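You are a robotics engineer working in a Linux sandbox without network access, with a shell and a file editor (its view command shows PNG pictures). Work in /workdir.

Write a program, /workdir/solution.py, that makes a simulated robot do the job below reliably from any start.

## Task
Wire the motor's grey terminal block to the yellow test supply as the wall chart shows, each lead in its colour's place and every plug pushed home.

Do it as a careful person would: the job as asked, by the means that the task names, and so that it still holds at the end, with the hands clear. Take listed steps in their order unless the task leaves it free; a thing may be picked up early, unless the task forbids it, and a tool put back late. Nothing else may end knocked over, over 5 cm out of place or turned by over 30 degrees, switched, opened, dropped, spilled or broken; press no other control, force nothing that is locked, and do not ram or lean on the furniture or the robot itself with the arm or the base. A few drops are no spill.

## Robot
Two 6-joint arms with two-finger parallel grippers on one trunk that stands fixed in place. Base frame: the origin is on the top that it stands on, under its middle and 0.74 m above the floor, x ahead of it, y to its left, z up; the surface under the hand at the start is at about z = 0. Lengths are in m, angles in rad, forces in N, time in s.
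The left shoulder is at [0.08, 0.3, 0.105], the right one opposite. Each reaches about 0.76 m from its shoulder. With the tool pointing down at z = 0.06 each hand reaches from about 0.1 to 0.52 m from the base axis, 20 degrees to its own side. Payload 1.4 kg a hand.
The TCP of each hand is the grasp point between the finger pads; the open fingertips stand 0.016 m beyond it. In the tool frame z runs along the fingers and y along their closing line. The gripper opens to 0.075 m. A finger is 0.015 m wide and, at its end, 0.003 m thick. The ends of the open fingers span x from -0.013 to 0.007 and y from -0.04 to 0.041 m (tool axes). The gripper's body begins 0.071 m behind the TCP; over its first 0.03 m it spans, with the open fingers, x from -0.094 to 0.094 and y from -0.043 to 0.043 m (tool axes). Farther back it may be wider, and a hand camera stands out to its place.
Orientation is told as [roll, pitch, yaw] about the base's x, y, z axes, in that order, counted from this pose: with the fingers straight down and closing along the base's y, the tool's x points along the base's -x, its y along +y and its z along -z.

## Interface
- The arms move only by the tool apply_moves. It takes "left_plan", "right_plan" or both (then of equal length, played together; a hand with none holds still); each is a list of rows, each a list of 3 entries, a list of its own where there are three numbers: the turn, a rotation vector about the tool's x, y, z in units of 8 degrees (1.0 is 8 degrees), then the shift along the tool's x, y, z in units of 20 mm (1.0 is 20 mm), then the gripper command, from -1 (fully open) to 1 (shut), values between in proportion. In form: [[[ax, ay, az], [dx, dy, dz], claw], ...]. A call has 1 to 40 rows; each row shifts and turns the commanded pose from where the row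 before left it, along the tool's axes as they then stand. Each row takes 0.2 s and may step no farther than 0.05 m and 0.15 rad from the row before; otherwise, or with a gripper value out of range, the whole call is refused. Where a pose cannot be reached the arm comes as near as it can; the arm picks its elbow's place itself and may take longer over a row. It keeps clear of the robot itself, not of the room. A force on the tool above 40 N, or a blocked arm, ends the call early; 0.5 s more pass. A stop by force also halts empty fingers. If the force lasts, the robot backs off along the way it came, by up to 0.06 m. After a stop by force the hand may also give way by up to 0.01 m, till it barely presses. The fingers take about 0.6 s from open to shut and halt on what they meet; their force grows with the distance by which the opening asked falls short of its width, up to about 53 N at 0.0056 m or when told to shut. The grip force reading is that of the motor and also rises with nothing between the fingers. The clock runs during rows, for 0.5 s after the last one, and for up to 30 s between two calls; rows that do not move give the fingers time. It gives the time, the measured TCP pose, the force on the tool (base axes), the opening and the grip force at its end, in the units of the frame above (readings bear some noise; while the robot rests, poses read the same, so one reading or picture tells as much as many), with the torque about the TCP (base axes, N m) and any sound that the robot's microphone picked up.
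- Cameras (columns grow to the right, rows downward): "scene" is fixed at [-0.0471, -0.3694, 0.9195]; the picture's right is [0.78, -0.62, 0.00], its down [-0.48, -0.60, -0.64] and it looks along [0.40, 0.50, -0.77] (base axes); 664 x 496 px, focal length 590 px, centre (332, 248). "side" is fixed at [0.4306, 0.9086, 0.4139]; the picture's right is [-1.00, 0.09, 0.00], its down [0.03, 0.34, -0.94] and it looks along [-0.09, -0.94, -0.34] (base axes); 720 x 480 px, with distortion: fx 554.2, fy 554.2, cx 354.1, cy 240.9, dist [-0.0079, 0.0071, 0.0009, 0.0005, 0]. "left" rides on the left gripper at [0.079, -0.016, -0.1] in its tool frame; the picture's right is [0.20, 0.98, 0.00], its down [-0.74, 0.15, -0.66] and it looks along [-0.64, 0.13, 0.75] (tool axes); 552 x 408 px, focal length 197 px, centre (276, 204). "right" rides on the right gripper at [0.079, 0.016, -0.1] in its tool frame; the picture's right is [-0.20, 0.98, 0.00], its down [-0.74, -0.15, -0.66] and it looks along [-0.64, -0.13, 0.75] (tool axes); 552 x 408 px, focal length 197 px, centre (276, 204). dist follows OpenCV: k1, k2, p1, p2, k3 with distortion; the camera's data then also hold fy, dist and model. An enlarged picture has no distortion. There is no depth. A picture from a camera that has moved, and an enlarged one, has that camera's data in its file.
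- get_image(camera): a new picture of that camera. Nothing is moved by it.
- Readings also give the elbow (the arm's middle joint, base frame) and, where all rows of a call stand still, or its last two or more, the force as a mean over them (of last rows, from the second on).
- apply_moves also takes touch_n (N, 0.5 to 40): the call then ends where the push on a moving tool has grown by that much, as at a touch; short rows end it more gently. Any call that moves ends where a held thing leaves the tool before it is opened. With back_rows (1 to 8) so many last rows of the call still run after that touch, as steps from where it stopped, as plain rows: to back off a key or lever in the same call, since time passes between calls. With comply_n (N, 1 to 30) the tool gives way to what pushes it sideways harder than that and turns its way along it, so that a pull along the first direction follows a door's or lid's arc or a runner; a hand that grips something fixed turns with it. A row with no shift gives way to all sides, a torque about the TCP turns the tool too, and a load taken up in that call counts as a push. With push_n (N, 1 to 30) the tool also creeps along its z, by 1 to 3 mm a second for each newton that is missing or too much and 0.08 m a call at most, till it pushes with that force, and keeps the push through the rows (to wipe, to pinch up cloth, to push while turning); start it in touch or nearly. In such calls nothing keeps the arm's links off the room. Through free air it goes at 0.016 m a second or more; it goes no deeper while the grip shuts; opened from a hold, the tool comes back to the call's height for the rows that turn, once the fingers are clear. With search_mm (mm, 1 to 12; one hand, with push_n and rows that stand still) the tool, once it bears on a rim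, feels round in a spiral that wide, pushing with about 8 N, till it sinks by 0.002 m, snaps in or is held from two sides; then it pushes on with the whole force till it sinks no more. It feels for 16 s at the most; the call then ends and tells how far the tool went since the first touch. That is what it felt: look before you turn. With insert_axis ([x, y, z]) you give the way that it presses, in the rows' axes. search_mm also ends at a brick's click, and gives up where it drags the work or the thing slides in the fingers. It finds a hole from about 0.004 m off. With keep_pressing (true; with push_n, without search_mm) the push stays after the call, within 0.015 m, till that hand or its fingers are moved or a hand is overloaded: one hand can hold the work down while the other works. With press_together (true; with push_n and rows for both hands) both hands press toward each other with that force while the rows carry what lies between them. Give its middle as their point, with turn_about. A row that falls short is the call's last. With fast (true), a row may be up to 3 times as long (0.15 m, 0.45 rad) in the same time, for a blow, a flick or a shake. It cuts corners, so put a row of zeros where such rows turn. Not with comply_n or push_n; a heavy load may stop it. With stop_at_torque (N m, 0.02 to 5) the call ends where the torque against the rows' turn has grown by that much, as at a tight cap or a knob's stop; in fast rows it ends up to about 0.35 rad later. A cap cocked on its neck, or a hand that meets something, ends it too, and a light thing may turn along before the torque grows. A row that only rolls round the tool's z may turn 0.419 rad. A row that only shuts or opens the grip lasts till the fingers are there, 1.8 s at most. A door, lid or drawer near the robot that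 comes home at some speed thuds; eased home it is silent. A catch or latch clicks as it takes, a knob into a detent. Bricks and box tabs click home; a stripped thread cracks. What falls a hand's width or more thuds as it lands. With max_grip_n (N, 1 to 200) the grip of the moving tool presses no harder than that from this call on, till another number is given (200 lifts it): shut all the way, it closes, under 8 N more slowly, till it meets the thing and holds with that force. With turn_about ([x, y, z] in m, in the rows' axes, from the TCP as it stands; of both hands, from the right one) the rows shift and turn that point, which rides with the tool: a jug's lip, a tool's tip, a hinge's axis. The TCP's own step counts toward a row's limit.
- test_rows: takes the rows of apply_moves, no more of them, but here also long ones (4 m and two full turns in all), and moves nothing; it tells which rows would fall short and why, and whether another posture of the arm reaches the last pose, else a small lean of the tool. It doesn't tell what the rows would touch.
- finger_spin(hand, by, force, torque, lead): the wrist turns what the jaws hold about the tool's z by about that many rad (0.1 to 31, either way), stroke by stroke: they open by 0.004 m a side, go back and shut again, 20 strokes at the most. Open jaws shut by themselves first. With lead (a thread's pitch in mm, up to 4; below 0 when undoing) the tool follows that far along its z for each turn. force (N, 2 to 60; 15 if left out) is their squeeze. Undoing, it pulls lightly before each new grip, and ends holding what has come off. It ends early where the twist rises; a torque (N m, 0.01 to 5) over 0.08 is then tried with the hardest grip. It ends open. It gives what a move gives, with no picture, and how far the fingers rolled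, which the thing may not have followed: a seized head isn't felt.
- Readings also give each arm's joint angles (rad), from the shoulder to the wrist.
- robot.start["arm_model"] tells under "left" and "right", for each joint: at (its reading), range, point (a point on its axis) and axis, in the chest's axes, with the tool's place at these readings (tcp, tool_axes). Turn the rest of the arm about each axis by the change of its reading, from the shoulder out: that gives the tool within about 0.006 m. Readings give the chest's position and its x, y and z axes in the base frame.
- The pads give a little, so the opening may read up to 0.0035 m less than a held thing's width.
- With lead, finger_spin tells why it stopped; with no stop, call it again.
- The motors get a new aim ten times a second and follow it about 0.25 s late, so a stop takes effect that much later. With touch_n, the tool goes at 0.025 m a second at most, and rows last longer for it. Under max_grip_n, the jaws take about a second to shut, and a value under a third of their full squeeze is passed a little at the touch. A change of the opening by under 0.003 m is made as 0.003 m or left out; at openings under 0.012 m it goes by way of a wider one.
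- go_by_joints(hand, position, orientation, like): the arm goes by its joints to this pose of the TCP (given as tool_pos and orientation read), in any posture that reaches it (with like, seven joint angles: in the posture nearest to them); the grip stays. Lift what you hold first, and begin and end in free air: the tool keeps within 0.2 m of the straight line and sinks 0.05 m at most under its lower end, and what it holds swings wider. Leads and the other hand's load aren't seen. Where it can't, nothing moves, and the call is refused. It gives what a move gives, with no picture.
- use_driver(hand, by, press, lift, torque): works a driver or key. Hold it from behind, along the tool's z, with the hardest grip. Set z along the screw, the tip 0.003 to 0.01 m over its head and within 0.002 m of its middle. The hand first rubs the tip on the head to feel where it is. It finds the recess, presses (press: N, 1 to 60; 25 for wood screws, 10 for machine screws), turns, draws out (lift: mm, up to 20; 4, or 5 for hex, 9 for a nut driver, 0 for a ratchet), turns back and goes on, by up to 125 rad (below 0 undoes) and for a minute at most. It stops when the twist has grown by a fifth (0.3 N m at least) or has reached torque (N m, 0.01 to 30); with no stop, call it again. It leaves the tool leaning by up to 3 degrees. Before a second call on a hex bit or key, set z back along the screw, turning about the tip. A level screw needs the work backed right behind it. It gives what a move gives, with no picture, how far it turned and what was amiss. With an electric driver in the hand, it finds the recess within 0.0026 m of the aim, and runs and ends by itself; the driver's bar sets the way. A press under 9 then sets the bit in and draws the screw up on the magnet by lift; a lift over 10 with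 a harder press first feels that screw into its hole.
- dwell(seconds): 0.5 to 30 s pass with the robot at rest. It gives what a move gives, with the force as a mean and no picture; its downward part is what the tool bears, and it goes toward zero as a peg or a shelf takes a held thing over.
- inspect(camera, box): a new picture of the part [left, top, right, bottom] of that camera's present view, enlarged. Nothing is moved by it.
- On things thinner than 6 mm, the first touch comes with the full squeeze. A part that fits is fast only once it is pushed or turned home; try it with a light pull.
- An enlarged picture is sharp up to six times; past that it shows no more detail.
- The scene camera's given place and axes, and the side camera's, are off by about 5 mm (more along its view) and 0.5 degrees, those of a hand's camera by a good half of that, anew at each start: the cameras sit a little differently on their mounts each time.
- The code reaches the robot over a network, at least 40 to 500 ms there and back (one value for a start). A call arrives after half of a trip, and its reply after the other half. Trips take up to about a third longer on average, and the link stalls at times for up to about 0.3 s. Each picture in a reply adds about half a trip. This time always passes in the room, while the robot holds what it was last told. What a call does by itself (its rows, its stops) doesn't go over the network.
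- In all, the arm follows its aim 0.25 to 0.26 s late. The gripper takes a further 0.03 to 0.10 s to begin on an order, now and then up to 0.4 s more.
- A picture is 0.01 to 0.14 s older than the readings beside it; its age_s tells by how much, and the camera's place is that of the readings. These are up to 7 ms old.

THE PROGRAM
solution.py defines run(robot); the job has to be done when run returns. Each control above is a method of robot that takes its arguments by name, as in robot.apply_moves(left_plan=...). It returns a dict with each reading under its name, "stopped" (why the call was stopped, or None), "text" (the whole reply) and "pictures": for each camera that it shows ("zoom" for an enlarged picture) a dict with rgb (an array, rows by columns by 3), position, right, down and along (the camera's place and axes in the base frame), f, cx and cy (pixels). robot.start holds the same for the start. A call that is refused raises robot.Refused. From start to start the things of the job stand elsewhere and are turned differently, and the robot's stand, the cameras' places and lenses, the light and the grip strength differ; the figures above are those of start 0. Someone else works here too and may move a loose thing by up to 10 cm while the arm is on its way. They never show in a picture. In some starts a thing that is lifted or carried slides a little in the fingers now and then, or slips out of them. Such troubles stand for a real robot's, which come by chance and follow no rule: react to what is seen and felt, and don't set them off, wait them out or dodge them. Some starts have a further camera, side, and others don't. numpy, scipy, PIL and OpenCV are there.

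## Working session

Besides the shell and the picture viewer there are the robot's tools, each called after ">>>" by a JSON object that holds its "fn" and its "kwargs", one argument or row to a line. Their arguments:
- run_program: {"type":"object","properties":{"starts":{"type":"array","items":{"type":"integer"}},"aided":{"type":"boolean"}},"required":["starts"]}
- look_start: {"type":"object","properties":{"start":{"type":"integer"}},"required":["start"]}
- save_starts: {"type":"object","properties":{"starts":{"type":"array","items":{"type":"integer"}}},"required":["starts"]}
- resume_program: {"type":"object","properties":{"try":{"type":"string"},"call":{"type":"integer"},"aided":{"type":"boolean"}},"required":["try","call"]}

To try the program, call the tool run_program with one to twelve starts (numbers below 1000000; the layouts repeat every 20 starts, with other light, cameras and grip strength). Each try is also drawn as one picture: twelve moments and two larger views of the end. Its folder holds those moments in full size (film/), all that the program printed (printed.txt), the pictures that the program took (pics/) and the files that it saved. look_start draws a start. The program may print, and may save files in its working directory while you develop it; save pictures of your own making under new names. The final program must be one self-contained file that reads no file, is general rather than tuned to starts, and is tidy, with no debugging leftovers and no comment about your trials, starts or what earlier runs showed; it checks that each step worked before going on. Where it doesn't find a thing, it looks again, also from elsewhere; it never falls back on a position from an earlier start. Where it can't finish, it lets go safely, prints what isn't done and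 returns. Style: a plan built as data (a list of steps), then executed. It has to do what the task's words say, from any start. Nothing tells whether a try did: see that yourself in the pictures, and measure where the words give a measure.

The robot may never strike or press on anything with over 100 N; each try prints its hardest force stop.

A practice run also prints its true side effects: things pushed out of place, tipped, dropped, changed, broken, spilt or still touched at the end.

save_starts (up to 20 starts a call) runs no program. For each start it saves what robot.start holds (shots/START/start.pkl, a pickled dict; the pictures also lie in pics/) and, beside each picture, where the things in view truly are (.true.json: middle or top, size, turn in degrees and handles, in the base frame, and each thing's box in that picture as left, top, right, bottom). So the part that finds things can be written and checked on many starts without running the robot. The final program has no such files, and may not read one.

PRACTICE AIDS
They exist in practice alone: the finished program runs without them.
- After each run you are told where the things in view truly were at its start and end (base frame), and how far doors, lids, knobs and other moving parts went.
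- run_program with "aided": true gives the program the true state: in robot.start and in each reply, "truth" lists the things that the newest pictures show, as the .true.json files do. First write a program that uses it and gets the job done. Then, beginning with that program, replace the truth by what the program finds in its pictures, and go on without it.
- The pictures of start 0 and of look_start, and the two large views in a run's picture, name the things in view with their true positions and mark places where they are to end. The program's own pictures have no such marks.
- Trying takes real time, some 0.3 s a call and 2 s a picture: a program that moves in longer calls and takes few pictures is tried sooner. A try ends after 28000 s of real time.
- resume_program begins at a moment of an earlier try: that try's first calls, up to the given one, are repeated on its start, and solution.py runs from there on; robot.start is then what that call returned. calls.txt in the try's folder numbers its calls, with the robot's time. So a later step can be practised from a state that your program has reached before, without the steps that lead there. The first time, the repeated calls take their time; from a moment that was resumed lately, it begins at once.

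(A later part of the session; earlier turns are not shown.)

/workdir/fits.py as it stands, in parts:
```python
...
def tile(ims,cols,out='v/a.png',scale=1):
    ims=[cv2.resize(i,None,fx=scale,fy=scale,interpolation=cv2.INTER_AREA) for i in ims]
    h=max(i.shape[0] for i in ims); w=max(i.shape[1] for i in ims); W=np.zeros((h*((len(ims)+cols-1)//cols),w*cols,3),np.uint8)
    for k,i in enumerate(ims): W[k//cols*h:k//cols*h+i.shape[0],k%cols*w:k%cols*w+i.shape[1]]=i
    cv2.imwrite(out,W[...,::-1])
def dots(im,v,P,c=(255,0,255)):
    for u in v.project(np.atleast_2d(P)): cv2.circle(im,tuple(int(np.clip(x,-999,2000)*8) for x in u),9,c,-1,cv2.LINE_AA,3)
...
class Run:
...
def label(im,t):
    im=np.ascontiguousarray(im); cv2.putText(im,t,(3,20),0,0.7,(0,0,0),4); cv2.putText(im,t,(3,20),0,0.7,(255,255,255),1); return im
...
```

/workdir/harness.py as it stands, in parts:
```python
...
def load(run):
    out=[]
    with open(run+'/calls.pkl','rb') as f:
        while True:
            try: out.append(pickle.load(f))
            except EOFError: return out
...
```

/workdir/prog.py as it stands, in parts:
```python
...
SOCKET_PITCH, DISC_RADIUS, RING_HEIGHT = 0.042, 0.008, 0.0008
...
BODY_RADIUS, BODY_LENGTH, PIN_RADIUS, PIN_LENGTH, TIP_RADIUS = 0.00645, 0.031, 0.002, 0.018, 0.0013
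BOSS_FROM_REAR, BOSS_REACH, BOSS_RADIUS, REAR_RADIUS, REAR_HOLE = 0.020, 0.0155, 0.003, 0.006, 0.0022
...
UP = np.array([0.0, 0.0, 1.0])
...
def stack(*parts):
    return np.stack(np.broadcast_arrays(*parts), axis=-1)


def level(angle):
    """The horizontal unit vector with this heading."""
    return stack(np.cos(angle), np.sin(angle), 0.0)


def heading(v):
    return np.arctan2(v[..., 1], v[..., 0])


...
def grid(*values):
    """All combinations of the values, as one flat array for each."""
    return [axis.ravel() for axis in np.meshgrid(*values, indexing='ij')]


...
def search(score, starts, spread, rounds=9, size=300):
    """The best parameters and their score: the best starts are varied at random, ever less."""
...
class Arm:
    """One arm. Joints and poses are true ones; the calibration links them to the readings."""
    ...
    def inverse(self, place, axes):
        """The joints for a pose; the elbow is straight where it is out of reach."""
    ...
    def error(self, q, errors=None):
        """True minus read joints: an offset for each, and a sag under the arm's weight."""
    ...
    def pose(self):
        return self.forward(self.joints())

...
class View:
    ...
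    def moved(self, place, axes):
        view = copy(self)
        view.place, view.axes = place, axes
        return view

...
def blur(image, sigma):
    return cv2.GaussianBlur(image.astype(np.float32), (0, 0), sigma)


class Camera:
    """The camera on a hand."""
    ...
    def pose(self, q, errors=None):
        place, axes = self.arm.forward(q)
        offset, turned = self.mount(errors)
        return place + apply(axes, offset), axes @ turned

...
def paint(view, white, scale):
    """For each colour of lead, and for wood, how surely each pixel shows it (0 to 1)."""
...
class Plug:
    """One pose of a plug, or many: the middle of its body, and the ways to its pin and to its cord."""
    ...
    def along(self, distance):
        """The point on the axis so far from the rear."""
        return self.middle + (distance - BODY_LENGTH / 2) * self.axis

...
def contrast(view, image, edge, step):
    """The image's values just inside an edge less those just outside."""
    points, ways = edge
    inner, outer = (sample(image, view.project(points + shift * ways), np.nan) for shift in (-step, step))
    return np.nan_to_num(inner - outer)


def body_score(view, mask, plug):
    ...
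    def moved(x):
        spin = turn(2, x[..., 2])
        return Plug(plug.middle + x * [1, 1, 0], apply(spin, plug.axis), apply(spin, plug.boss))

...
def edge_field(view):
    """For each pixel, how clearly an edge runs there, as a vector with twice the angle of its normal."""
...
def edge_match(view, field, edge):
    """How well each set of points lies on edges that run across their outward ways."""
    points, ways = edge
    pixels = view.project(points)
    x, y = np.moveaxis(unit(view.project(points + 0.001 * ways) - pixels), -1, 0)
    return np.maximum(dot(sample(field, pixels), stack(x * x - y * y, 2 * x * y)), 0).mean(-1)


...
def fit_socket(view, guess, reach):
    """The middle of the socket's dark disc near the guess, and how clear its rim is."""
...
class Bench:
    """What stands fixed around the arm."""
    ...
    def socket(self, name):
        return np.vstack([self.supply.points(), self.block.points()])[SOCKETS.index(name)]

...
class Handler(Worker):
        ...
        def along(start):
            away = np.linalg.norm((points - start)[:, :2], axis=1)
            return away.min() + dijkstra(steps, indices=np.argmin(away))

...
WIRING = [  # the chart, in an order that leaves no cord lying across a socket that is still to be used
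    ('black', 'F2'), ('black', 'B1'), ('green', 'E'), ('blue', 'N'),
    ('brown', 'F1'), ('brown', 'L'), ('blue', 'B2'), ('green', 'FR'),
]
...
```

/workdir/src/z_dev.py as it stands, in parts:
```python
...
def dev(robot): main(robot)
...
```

View /workdir/v/a.png

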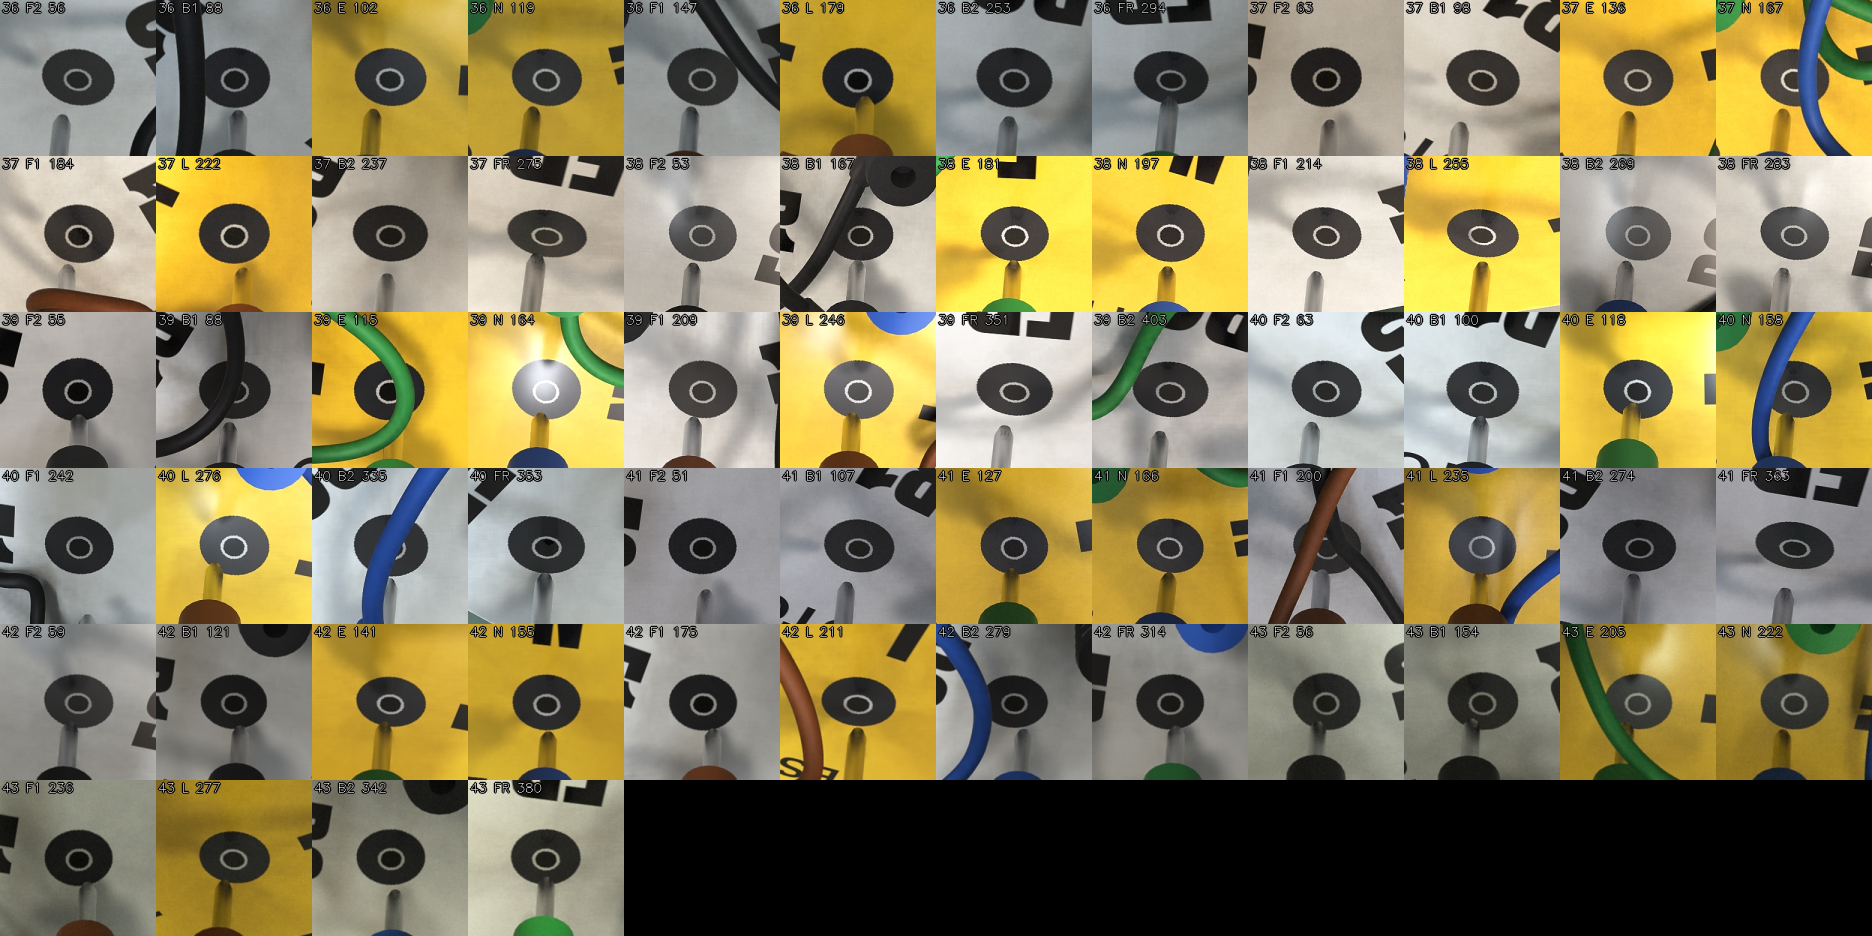

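```bash
cd /workdir; cat src/c_view.py; cat cov.py | head -50; cat src/z_self.py; cat mk.sh ed.py
```

```text
# ---------------------------------------------------------------------------- pictures

WIDTH, HEIGHT = 552, 408
WIDE_BOX, HAND_BOX, HELD_BOX = (138, 20, 414, 224), (198, 120, 368, 246), (220, 124, 339, 212)
FINGERTIPS = np.array([[0.007, -0.039, 0.014], [0.007, 0.039, 0.014]])


class View:
    """A picture and the place and axes (right, down, along) of its camera."""

    def __init__(self, picture):
        self.rgb, self.focal = picture['rgb'], picture['f']
        self.centre = np.array([picture['cx'], picture['cy']]) - 0.5
        self.place = np.array(picture['position'])
        self.axes = stack(picture['right'], picture['down'], picture['along'])
        self.read = None

    def moved(self, place, axes):
        view = copy(self)
        view.place, view.axes = place, axes
        return view

    def project(self, points):
        local = (points - self.place) @ self.axes
        return self.centre + self.focal * local[..., :2] / np.maximum(local[..., 2:], 1e-3)

    def slopes(self, pixels):
        return (pixels - self.centre) / self.focal

    def rays(self, pixels):
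        slopes = self.slopes(pixels)
        return unit(stack(slopes[..., 0], slopes[..., 1], 1.0) @ self.axes.T)

    def at_height(self, pixels, height):
        rays = self.rays(pixels)
        return self.place + rays * (height - self.place[2]) / np.minimum(rays[..., 2:], -1e-3)

    def scale(self, point):
        """Pixels to the metre at this point."""
        return self.focal / ((point - self.place) @ self.axes[:, 2])


def sample(image, pixels, outside=0.0):
    """The image's values at pixels of any shape."""
    flat = np.asarray(pixels, np.float32).reshape(-1, 2)
    padded = np.pad(flat, ((0, 1024 - len(flat) % 1024), (0, 0))).reshape(-1, 1024, 2)
    values = cv2.remap(image, padded, None, cv2.INTER_LINEAR, borderValue=(outside,) * 4)
    return values.reshape(-1, *image.shape[2:])[:len(flat)].reshape(pixels.shape[:-1] + image.shape[2:])


def blur(image, sigma):
    return cv2.GaussianBlur(image.astype(np.float32), (0, 0), sigma)


class Camera:
    """The camera on a hand."""

    def __init__(self, arm):
        self.arm = arm
        self.whole = View(arm.reply['pictures'][arm.hand])
        place, axes = arm.read_pose()
        self.nominal = (self.whole.place - place) @ axes, axes.T @ self.whole.axes
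        self.errors = np.zeros(6)

    def mount(self, errors=None):
        """The camera's place and axes in the tool frame."""
        errors = self.errors if errors is None else errors
        return self.nominal[0] + errors[:3], self.nominal[1] @ from_vector(errors[3:])

    def pose(self, q, errors=None):
        place, axes = self.arm.forward(q)
        offset, turned = self.mount(errors)
        return place + apply(axes, offset), axes @ turned

    def take(self, box):
        view = View(self.arm.robot.inspect(camera=self.arm.hand, box=[int(v) for v in box])['pictures']['zoom'])
        axes = view.axes @ self.nominal[1].T
        view.read = self.arm.inverse(view.place - axes @ self.nominal[0], axes)
        return self.placed(view)

    def placed(self, view):
        """The view with its camera where the calibration puts it."""
        return view.moved(*self.pose(view.read + self.arm.error(view.read)))

    def zoom(self, point, half_height):
        """An enlarged picture around a point."""
        self.whole.place, self.whole.axes = self.pose(self.arm.joints())
        half = np.clip(half_height * self.whole.scale(point), HEIGHT / 12, HEIGHT / 2)
        half = np.array([half * WIDTH / HEIGHT, half])
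        middle = np.clip(self.whole.project(point), half, np.array([WIDTH, HEIGHT]) - half)
        return self.take(np.round(np.r_[middle - half, middle + half]))


def dark_spots(view, height, radius):
    """The middles of the dark round spots of about this radius on a level surface."""
    grey = blur(view.rgb[..., :2].mean(2), 0.6)
    size = int(4 * radius * view.focal / (view.place[2] - height)) | 1
    ground = cv2.morphologyEx(grey, cv2.MORPH_CLOSE, np.ones((size, size), np.uint8))
    spots = []
    for limit in (0.55, 0.7, 0.85):
        for outline in cv2.findContours(np.uint8(grey < limit * ground), cv2.RETR_LIST, cv2.CHAIN_APPROX_NONE)[0]:
            if len(outline) < 14:
                continue
            points = view.at_height(outline[:, 0].astype(float), height)
            weights = np.linalg.lstsq(stack(2 * points[:, 0], 2 * points[:, 1], 1.0),
                                      dot(points[:, :2], points[:, :2]), rcond=None)[0]
            middle = np.r_[weights[:2], height]
            radii = np.linalg.norm(points - middle, axis=1)
            if not 0.7 < radii.mean() / radius < 1.3 or radii.std() > 0.04 * radius + 0.35 / view.scale(middle):
                continue
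            circle = radii.mean() * level(np.linspace(0, 2 * np.pi, 24, endpoint=False))
            hole, dark, around = (sample(grey, view.project(middle + k * circle)) for k in (0.1, 0.7, 1.4))
            if np.percentile(around, 20) > 1.2 * max(np.percentile(dark, 80), 1.1 * hole.mean()) and all(
                    np.linalg.norm(middle - spot) > radius for spot in spots):
                spots.append(middle)
    return np.array(spots).reshape(-1, 3)


def fingertips(views):
    """The picture slopes of the two open fingertips, which alone stay dark in all views."""
    grey = blur(np.percentile([view.rgb.mean(2) for view in views], 85, axis=0), 0.7)
    tips = []
    for left, right in ((0, WIDTH // 2), (WIDTH // 2, WIDTH)):
        part = grey[HEIGHT // 2:, left:right]
        limit = (np.percentile(part, 2) + np.median(part)) / 2
        count, labels, stats, _ = cv2.connectedComponentsWithStats(np.uint8(part < limit))
        if count < 2:
            raise Trouble('the fingertips are not seen')
        rows, columns = np.nonzero(labels == 1 + np.argmax(stats[1:, cv2.CC_STAT_AREA]))
        tips.append([left + columns[rows <= rows.min() + 2].mean(), HEIGHT // 2 + rows.min() - 0.5])
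    return views[0].slopes(np.array(tips))


"""cord over socket detection on the hover views"""
import sys,re
from fits import *
from tilts import calib
out=[]
for run in sys.argv[1:]:
    R=Run('runs/'+run); L=open('runs/'+run+'/dev.txt').read().split('\n'); rows,err,cam=calib('runs/'+run)
    F={f[1][-1][0]:f for f in R.fits if f[0]=='fit_socket'}
    # white from block views
    class Rb: start=R.calls[0][2]
    arm=Arm(Rb,'left'); arm.errors=err; C=Camera(arm); C.errors=cam; b=Bench(arm); b.supply.pose,b.block.pose=rows[:2]
    def view(no):
        v=R.view(no); axes=v.axes@C.nominal[1].T; rd=arm.inverse(v.place-axes@C.nominal[0],axes); return v.moved(*C.pose(rd+arm.error(rd)))
    white=b.white([view(k) for k in range(3,14)])
    pickle.dump(dict(rows=rows,err=err,cam=cam,white=white),open('runs/%s/state.pkl'%run,'wb'))
    last=None; cur=None
    for l in L:
        m=re.match(r'\[(\d+) t\d+ p(\d+)\] +(.*)',l)
        if not m: continue
        s=m[3]
        if s.startswith('> wire'): col=s[8:-1]
        if s.startswith(('> insert','> sweep')): cur=dict(run=run,col=col,pecks=0,no=None,ok=False); out.append(cur)
        if s.startswith('fit_socket') and cur and cur['pecks']==0: cur['no']=int(m[2])-1; cur['f']=F[cur['no']]; cur['v']=R.view(*cur['f'][1][-1]); cur['white']=white
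        if s.startswith('> peck'): cur['pecks']+=1
        if s.startswith('DONE'): cur['ok']=True
pickle.dump([c for c in out if c['no']],open('cov.pkl','wb'))
ims=[label(c['v'].rgb[30:378,100:450].copy(),'%s %s %d%s q%.2f'%(c['run'][-2:],c['col'],c['pecks'],'+' if c['ok'] else '-',c['f'][3])) for c in out if c['no']]
print(len(ims)); tile(ims,10,scale=.52)
import pickle
def run(robot):
    park(Arm(robot,'right'))
    arm=Arm(robot,'left'); rng=np.random.default_rng(1); out=[]
    for yaw0,n in ((0,450),(-1.4,450)):
        q0=arm.inverse(arm.base+0.25*level(yaw0)+0.15*UP,turn(2,yaw0)@HANG); arm.errors=np.zeros(10); arm.jump(q0)
        for k in range(n):
            for _ in range(100):
                yaw=yaw0+rng.uniform(-.5,.5)
                ax=turn(2,yaw)@turn(1,rng.uniform(-.8,.9))@turn(0,rng.normal()*.35)@turn(2,rng.uniform(-1.95,1.95))@HANG
                z=rng.uniform(.01,.08) if rng.random()<.5 else rng.uniform(.08,.25)
                if yaw0==0: P=np.array([arm.base+r*level(yaw)+z*UP for r in np.linspace(.3,.02,36)])
                else:
                    r=rng.uniform(.15,.45); P=np.array([arm.base+r*level(a)+z*UP for a in np.linspace(-.9,-2.3,36)])
                    ax=np.array([turn(2,a-yaw)@ax for a in np.linspace(-.9,-2.3,36)])
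                A=np.broadcast_to(ax,(36,3,3))
                q=arm.inverse(P,A); ok=np.cumprod(arm.margin(q)>.03).astype(bool)
                if ok.sum()>8: break
            q=q[ok]; pre=np.linspace(q0,q[0],5)[1:-1]; path=np.vstack([pre,q])
            try:
                r=robot.test_rows(left_plan=arm.rows(path)); out.append((path,r['text']))
            except robot.Refused as e: out.append((path,'REFUSED '+str(e)))
        pickle.dump(out,open('self.pkl','wb'))
cd /workdir; cat src/[a-y]_*.py > prog.py; cat prog.py src/${1:-z_dev}.py > solution.py
def sub(f,a,b):
    f='/workdir/src/'+f; s=open(f).read(); assert s.count(a)==1,(f,a,s.count(a)); open(f,'w').write(s.replace(a,b))
def between(f,a,b,new):
    f='/workdir/src/'+f; s=open(f).read(); i=s.index(a); j=s.index(b,i) if b else len(s); open(f,'w').write(s[:i]+new+s[j:])
```

```bash
cd /workdir; cp -r src src_022; python3 cov.py $(cd runs; ls -d 022_*) ; cat > stand.py <<'E'
"""collect the check views"""
import sys,re,glob
from fits import *
def loadstate(run,R):
    S=pickle.load(open(run+'/state.pkl','rb'))
    class Rb: start=R.calls[0][2]
    arm=Arm(Rb,'left'); arm.errors=S['err']; C=Camera(arm); C.errors=S['cam']; b=Bench(arm); b.supply.pose,b.block.pose=S['rows'][:2]
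    def view(no):
        v=R.view(no); axes=v.axes@C.nominal[1].T; rd=arm.inverse(v.place-axes@C.nominal[0],axes); return v.moved(*C.pose(rd+arm.error(rd)))
    return b,view,S['white']
if __name__=='__main__':
  out=[]
  for run in sorted(glob.glob('runs/%s_start*'%sys.argv[1])):
    R=Run(run); b,view,white=loadstate(run,R)
    for l in open(run+'/dev.txt'):
        m=re.search(r'> check \((\w+)\)',l)
        if m: name=m[1]
        m=re.search(r'fit_standing \(\(V(\d+) V(\d+)\)',l)
        if m: out.append(dict(run=run[-2:],name=name,col=dict((n,c) for c,n in WIRING)[name],views=[view(int(m[1])),view(int(m[2]))],white=white,socket=b.socket(name)))
  pickle.dump(out,open('stand%s.pkl'%sys.argv[1],'wb')); print(len(out))
E
python3 stand.py 022
cat > ts.py <<'E'
from fits import *
D=pickle.load(open('stand022.pkl','rb'))
def fit1(view, mask, socket):
    scale=view.scale(socket)
    mask, field = blur(mask, 0.0007 * scale), blur(edge_field(view),0.7)
    image = np.log(blur(view.rgb[..., :2].mean(2), 0.0002 * scale) + 15)
    near, around = (level(heading(view.place - socket) + np.linspace(-reach, reach, 24)) for reach in (1.8, 3.0))
    def score(x):
        foot = socket + x * [1, 1, 0]
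        plug = Plug(socket + x + BODY_LENGTH / 2 * UP, -UP + 0 * x, None)
        rim = np.clip(-contrast(view, image, (foot[:, None] + DISC_RADIUS * near, near), 0.0005), -0.3, 1)
        top = [edge_match(view, field, (plug.along(0)[:, None] + radius * around, around)) for radius in (REAR_RADIUS, REAR_HOLE)]
        return 0.4*body_score(view, mask, plug) + 0.3*rim.mean(-1) + 0.15*sum(top)
    across = np.arange(-0.003, 0.0031, 0.001)
    best, quality = search(score, stack(*grid(across, across, np.arange(-0.002, 0.015, 0.001))), [0.0006] * 3)
    return best, quality
ims=[]
for d in D:
    o=[]
    for v in d['views']:
        x,q=fit1(v,paint(v,d['white'],v.scale(d['socket']))[d['col']],d['socket']); o.append((x,q))
        im=v.rgb.copy(); c=level(np.arange(12)*np.pi/6)
        dots(im,v,d['socket']+x*[1,1,0]+DISC_RADIUS*c); dots(im,v,d['socket']+x+BODY_LENGTH*UP+REAR_RADIUS*c);dots(im,v,d['socket']+x+BODY_LENGTH*UP+REAR_HOLE*c[::2])
        ims.append(label(im[40:-40,110:-110],'%s %s %.1f %.2f'%(d['run'],d['name'],x[2]*1e3,q)))
    print(d['run'],'%-2s'%d['name'],' | '.join('%5.1f q%.2f (%4.1f %4.1f)'%(x[2]*1e3,q,x[0]*1e3,x[1]*1e3) for x,q in o))
pickle.dump(ims,open('v/ims.pkl','wb'))
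E
python3 ts.py
```

```text
81
65
36 L   -0.0 q0.67 ( 0.1  1.0) |  -0.7 q0.74 ( 0.3  0.3)
36 N    0.3 q0.74 (-0.6 -1.4) |   0.2 q0.73 (-0.3  0.2)
36 E    0.0 q0.77 (-1.2 -2.1) |  -0.0 q0.72 (-0.4 -0.1)
36 F1  -0.3 q0.81 (-1.2  0.1) |  -0.2 q0.74 ( 0.6  2.4)
36 F2   0.3 q0.69 (-1.0  0.3) |  -0.3 q0.68 ( 0.5  2.5)
36 B1  -0.3 q0.54 (-0.7 -0.1) |   0.1 q0.63 ( 0.4  2.2)
36 B2  -0.4 q0.68 (-0.6  0.4) |   0.2 q0.71 ( 1.1  2.1)
36 FR  -0.8 q0.83 ( 0.1  0.1) |  -0.2 q0.78 ( 1.1  1.3)
37 L   -0.7 q0.69 (-0.3  1.2) |  -0.4 q0.78 (-0.3  0.6)
37 N   -0.4 q0.71 (-0.8 -1.1) |  -0.3 q0.72 (-0.2  0.8)
37 E   -0.5 q0.77 (-0.2 -0.7) |  -0.6 q0.59 (-0.5  0.6)
37 F1  -1.2 q0.54 (-0.1  0.6) |  -0.5 q0.64 (-0.4  1.7)
37 F2  -0.2 q0.69 (-1.1 -0.1) |  -0.1 q0.70 (-0.4  1.7)
37 B1   0.2 q0.71 (-0.9 -0.6) |   0.1 q0.70 ( 0.3  1.5)
37 B2   0.6 q0.71 (-0.3  0.1) |   0.3 q0.53 ( 0.7  1.7)
37 FR  -0.6 q0.81 ( 0.5  0.3) |   0.3 q0.76 ( 0.5  0.8)
38 L    0.9 q0.70 (-0.6 -0.3) |   0.9 q0.70 ( 1.6 -1.5)
38 N    0.6 q0.76 ( 1.5 -1.5) |   0.8 q0.81 ( 0.5 -0.2)
38 E    0.5 q0.64 ( 1.5 -1.5) |   0.7 q0.65 (-0.1  0.1)
38 F1   0.1 q0.76 ( 0.6 -0.4) |   0.3 q0.75 (-0.4  1.1)
38 F2   1.0 q0.62 ( 0.3 -0.4) |   3.1 q0.69 ( 0.0  0.7)
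38 B1   0.1 q0.52 ( 0.2 -0.7) |   1.2 q0.51 ( 0.1  1.4)
38 B2  -0.1 q0.76 ( 0.1 -0.5) |   0.4 q0.75 (-0.0 -0.0)
38 FR   0.5 q0.72 (-0.1  1.2) |   0.8 q0.75 ( 0.1  1.5)
39 L   -0.4 q0.72 ( 0.3  0.1) |  -0.2 q0.73 ( 0.7 -0.6)
39 N   -0.3 q0.72 ( 0.3 -1.8) |   0.2 q0.81 ( 0.5 -0.2)
39 E   -0.2 q0.64 ( 0.1 -1.4) |   0.2 q0.69 (-0.0 -1.3)
39 F1  -0.1 q0.75 (-0.6 -0.8) |  -0.9 q0.64 ( 1.2  1.2)
39 F2   0.3 q0.63 (-1.0 -0.9) |  -0.2 q0.66 ( 0.9  1.4)
39 B1  -2.1 q0.42 (-0.7 -0.5) |   9.6 q0.49 ( 0.6  1.2)
39 B1  11.6 q0.49 (-0.5 -0.7) |  -2.8 q0.53 ( 0.8  1.8)
39 B2  -1.2 q0.80 (-0.6 -0.4) |  -0.2 q0.82 ( 0.7  1.5)
39 FR  -0.7 q0.81 (-0.2 -0.2) |  -0.3 q0.76 ( 0.2  1.7)
40 L    0.3 q0.67 ( 0.5  0.4) |   0.5 q0.70 ( 0.1  0.6)
40 N    2.1 q0.72 (-0.0 -1.6) |   2.0 q0.70 ( 0.2  0.0)
40 E    0.1 q0.62 (-0.0 -1.4) |   0.0 q0.61 ( 0.4 -0.2)
40 F1  -0.1 q0.74 ( 0.2  0.7) |   0.6 q0.75 ( 0.7  1.8)
40 F2   0.6 q0.65 (-0.0  0.4) |   0.8 q0.62 ( 0.9  1.8)
40 B1  -0.4 q0.70 ( 0.5 -0.0) |   0.7 q0.75 ( 0.6  1.3)
40 B2   0.7 q0.81 (-0.3  0.3) |   0.5 q0.76 ( 1.5  1.4)
40 FR  -0.1 q0.78 ( 0.6  0.5) |   0.1 q0.77 ( 2.2  0.8)
41 L    0.0 q0.63 ( 0.4  0.7) |   0.3 q0.74 (-0.1  0.9)
41 N   -0.4 q0.67 (-0.1 -1.8) |   0.3 q0.71 (-0.3  0.5)
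41 E    0.7 q0.74 (-0.8 -1.7) |   0.2 q0.69 ( 0.1  0.7)
41 F1   0.8 q0.67 (-1.3 -0.8) |   0.5 q0.58 ( 0.0  2.1)
41 F2   0.9 q0.62 (-1.7 -0.8) |   0.2 q0.63 ( 0.5  1.5)
41 B1   0.3 q0.67 (-0.7 -0.6) |   0.4 q0.66 ( 0.3  1.7)
41 B2   0.2 q0.64 (-0.6 -0.3) |   0.2 q0.63 ( 0.6  1.8)
41 FR  -0.8 q0.82 (-0.4 -0.3) |  -0.1 q0.79 ( 1.2  1.4)
42 L    0.0 q0.73 (-1.0  0.6) |  -0.4 q0.82 (-0.1  0.9)
42 N   -0.0 q0.77 ( 1.2 -0.9) |   0.5 q0.82 ( 0.2  0.5)
42 E    0.2 q0.61 ( 0.9 -1.2) |   0.1 q0.69 (-0.5  0.6)
42 F1   0.0 q0.76 ( 0.7  0.1) |   0.1 q0.75 (-0.6  1.6)
42 F2   0.1 q0.70 ( 0.3  0.1) |   0.5 q0.69 (-0.5  1.5)
42 B1   0.4 q0.67 (-1.0 -0.2) |   0.1 q0.63 (-0.1  0.9)
42 B2  -0.4 q0.75 (-0.5 -0.4) |  -0.1 q0.72 ( 0.3 -1.0)
42 FR   0.9 q0.72 (-0.6  0.5) |   1.2 q0.71 (-0.1  0.5)
43 L    0.0 q0.71 ( 0.4 -0.6) |  -0.1 q0.72 ( 0.3 -0.2)
43 N    0.2 q0.71 ( 0.4 -1.3) |   0.4 q0.76 (-0.3 -0.3)
43 E   -0.7 q0.61 ( 0.8 -1.0) |  -0.1 q0.76 ( 0.2 -0.1)
43 F1  -0.0 q0.76 (-0.7 -0.3) |  -0.2 q0.69 ( 0.4  1.0)
43 F2   0.3 q0.72 (-0.5 -0.3) |  -0.1 q0.64 ( 0.1  1.4)
43 B1   0.0 q0.66 (-0.1 -0.2) |  -0.2 q0.68 ( 0.3  0.9)
43 B2   0.4 q0.59 (-0.2 -0.4) |  -0.0 q0.75 ( 0.4  0.8)
43 FR   0.2 q0.83 (-0.1 -0.3) |   0.3 q0.78 ( 0.3  0.5)
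```

```bash
cd /workdir; python3 - <<'E'
from fits import *
ims=pickle.load(open('v/ims.pkl','rb'))
D=pickle.load(open('stand022.pkl','rb'))
k=[i for i,d in enumerate(D) if (d['run'],d['name']) in (('38','F2'),('38','B1'),('39','B1'),('36','B1'),('42','FR'))]
tile([ims[2*i+j] for i in k for j in (0,1)],4,scale=1.2)
E
```

```text
(no output)
```

View /workdir/v/a.png

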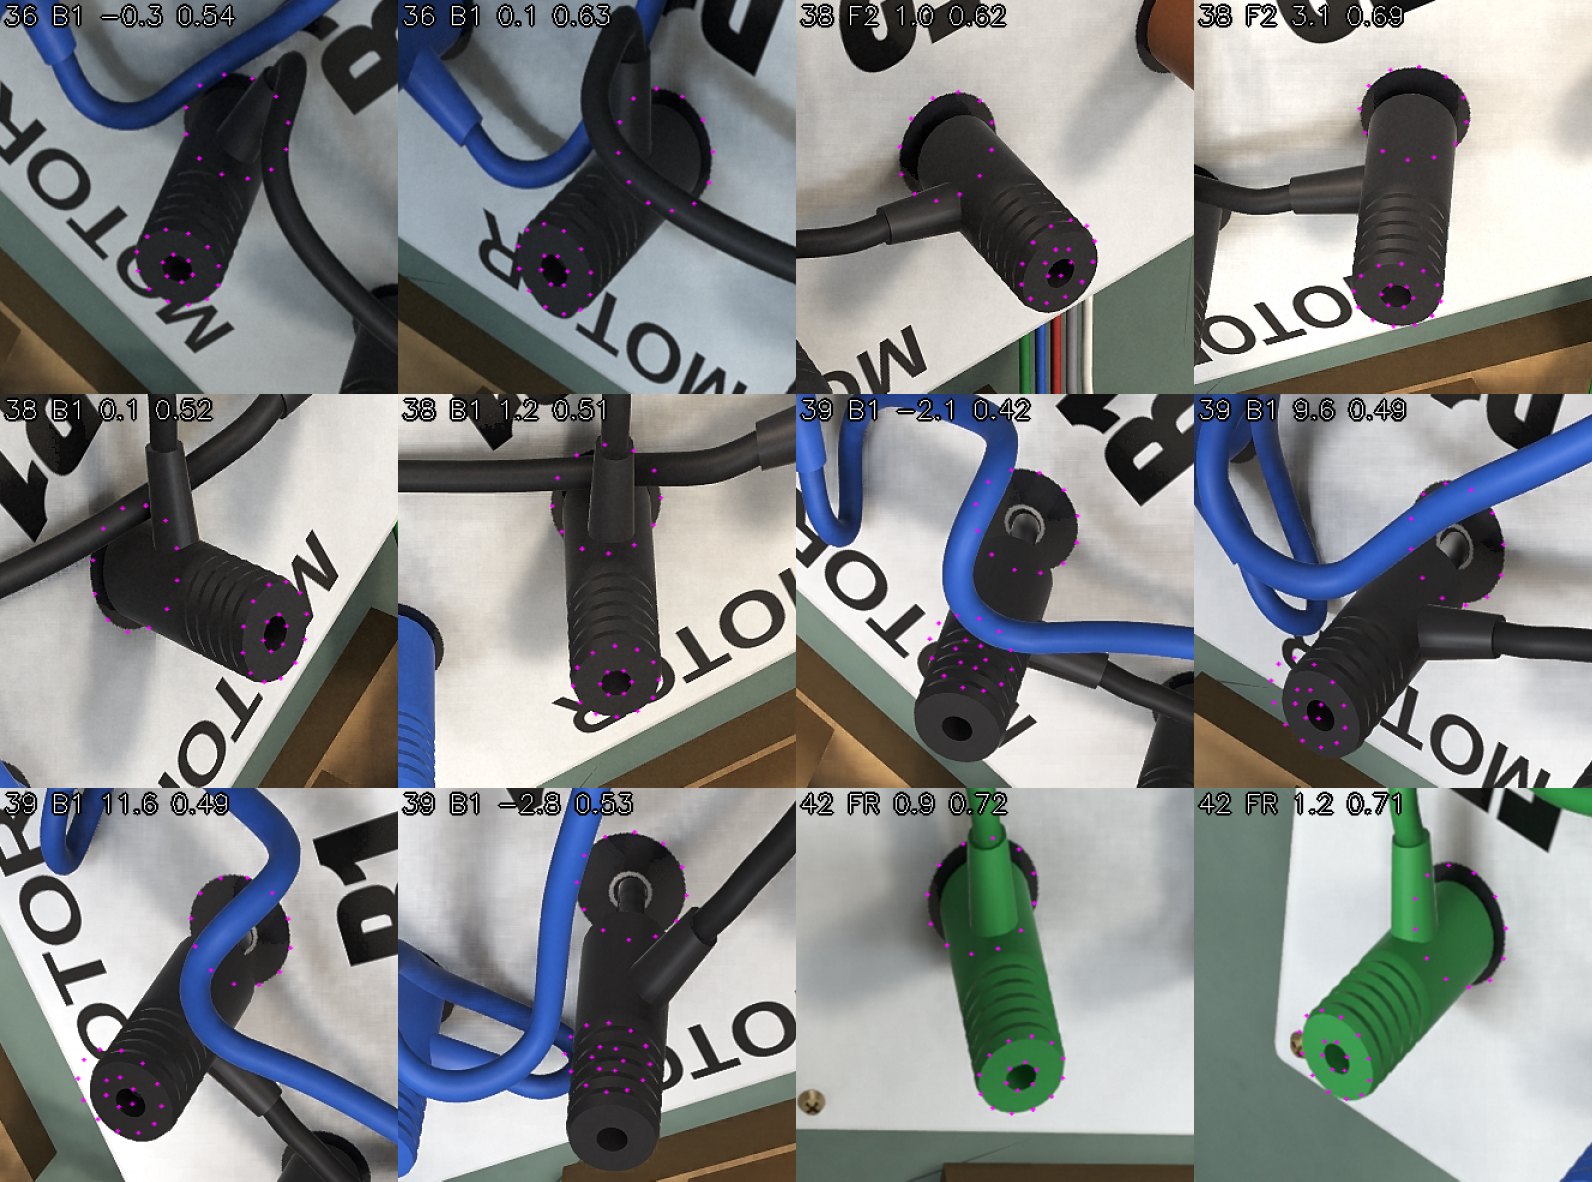

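```bash
cd /workdir; cat > ts.py <<'E'
from fits import *
D=pickle.load(open('stand022.pkl','rb'))
def fit2(views, masks, socket):
    views = [view.moved(view.place + socket - fit_socket(view, socket, 0.003)[0], view.axes) for view in views]
    masks = [blur(mask, 0.0007 * view.scale(socket)) for view, mask in zip(views, masks)]
    fields = [blur(edge_field(view), 0.8) for view in views]
    images = [np.log(blur(view.rgb.mean(2), 1) + 5) for view in views]
    ways = level(np.arange(24) * np.pi / 12)
    def score(x):
        top = socket + BODY_LENGTH * UP + x
        plug = Plug(top - BODY_LENGTH / 2 * UP, -UP + 0 * x, None)
        rim, hole = ((top[:, None] + radius * ways, ways) for radius in (REAR_RADIUS, REAR_HOLE))
        return np.mean([0.4 * body_score(view, mask, plug) + 0.15 * edge_match(view, field, rim) + 0.15 * edge_match(view, field, hole)
                + 0.3 * np.clip(-4*contrast(view, image, hole, 0.0006), -1, 1).mean(-1)
                for view, mask, field, image in zip(views, masks, fields, images)], 0)
    across = np.arange(-0.004, 0.0041, 0.001)
    best, quality = search(score, stack(*grid(across, across, np.arange(-0.002, 0.016, 0.001))), [0.0005] * 3)
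    return best, quality, views
ims=[]; G={}
for d in D:
    x,q,vs=fit2(d['views'],[paint(v,d['white'],v.scale(d['socket']))[d['col']] for v in d['views']],d['socket'])
    for v in vs:
        im=v.rgb.copy(); c=level(np.arange(12)*np.pi/6)
        dots(im,v,d['socket']+DISC_RADIUS*c); dots(im,v,d['socket']+x+BODY_LENGTH*UP+REAR_RADIUS*c);dots(im,v,d['socket']+x+BODY_LENGTH*UP+REAR_HOLE*c[::2])
        ims.append(label(im[40:-40,110:-110],'%s %s %.1f %.2f'%(d['run'],d['name'],x[2]*1e3,q)))
    G.setdefault(d['run'],[]).append('%s %4.1f q%2.0f(%4.1f %4.1f)'%(d['name'],x[2]*1e3,q*100,x[0]*1e3,x[1]*1e3))
for r in G: print(r,' '.join(G[r]))
pickle.dump(ims,open('v/ims.pkl','wb'))
E
time python3 ts.py
```

```text
36 L -0.3 q74(-0.1  0.1) N  0.2 q78( 0.0 -0.1) E -0.0 q80( 0.1 -0.1) F1 -0.5 q82( 0.8  0.1) F2 -0.0 q74( 0.1  0.2) B1 -0.6 q70( 0.3  0.0) B2 -0.2 q76( 0.2 -0.1) FR -0.1 q81(-0.1 -0.2)
37 L -0.2 q78( 0.1 -0.1) N -0.3 q78(-0.1  0.1) E -0.3 q77(-0.1  0.3) F1 -0.7 q76( 0.4 -0.1) F2  0.0 q75(-0.1  0.2) B1 -0.3 q71( 0.6  0.0) B2  0.1 q76( 0.4  0.7) FR -0.0 q79( 0.2 -0.0)
38 L  0.2 q77( 0.9  0.1) N -0.1 q78( 0.6 -0.2) E  0.2 q74( 0.7 -0.1) F1 -0.1 q80( 0.5  0.2) F2  2.2 q71( 0.6 -0.8) B1  0.1 q69( 0.9 -0.3) B2  0.0 q81( 0.4  0.1) FR  0.1 q80( 0.6 -0.2)
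39 L -0.5 q79( 0.3 -0.2) N  0.2 q80( 0.3  0.1) E -0.6 q81( 0.6  0.1) F1 -1.1 q81( 0.6  0.2) F2 -0.2 q75( 0.1  0.4) B1 10.1 q69( 0.5  2.6) B1 10.5 q68( 0.3  2.6) B2 -0.6 q82( 0.0 -0.1) FR -0.7 q80( 0.7  0.2)
40 L  0.2 q76( 0.3 -0.3) N  1.9 q76( 0.1  0.1) E -0.6 q73( 0.9  0.3) F1 -0.5 q82( 0.7  0.1) F2 -0.2 q66( 1.1  0.0) B1 -0.1 q72( 0.5 -0.5) B2  0.5 q82(-0.0  0.2) FR  0.7 q78(-0.8 -0.2)
41 L  0.1 q76( 0.5 -0.2) N -0.2 q75( 0.2 -0.3) E -0.4 q78( 0.9  0.2) F1  0.1 q65( 0.4  0.2) F2  0.4 q72( 0.2  0.1) B1 -0.0 q72( 0.5  0.2) B2  0.2 q75( 0.2  0.2) FR -0.0 q80(-0.0 -0.1)
42 L -0.1 q79( 0.2 -0.2) N -0.1 q80( 0.5 -0.1) E -0.0 q74( 0.3  0.1) F1  0.1 q83( 0.3  0.3) F2  0.2 q75( 0.2  0.2) B1  0.2 q73( 0.1  0.5) B2 -0.4 q80( 0.2  0.1) FR  0.2 q80( 1.1  0.0)
43 L -0.0 q76( 0.1 -0.1) N  0.3 q81( 0.1 -0.1) E -0.2 q79(-0.1  0.2) F1  0.1 q82(-0.3  0.2) F2 -0.4 q73( 0.4  0.3) B1 -0.1 q72( 0.1  0.4) B2  0.2 q79(-0.3  0.5) FR -0.2 q78( 0.2  0.0)
real	0m16.692s
user	0m15.622s
sys	0m1.186s
```

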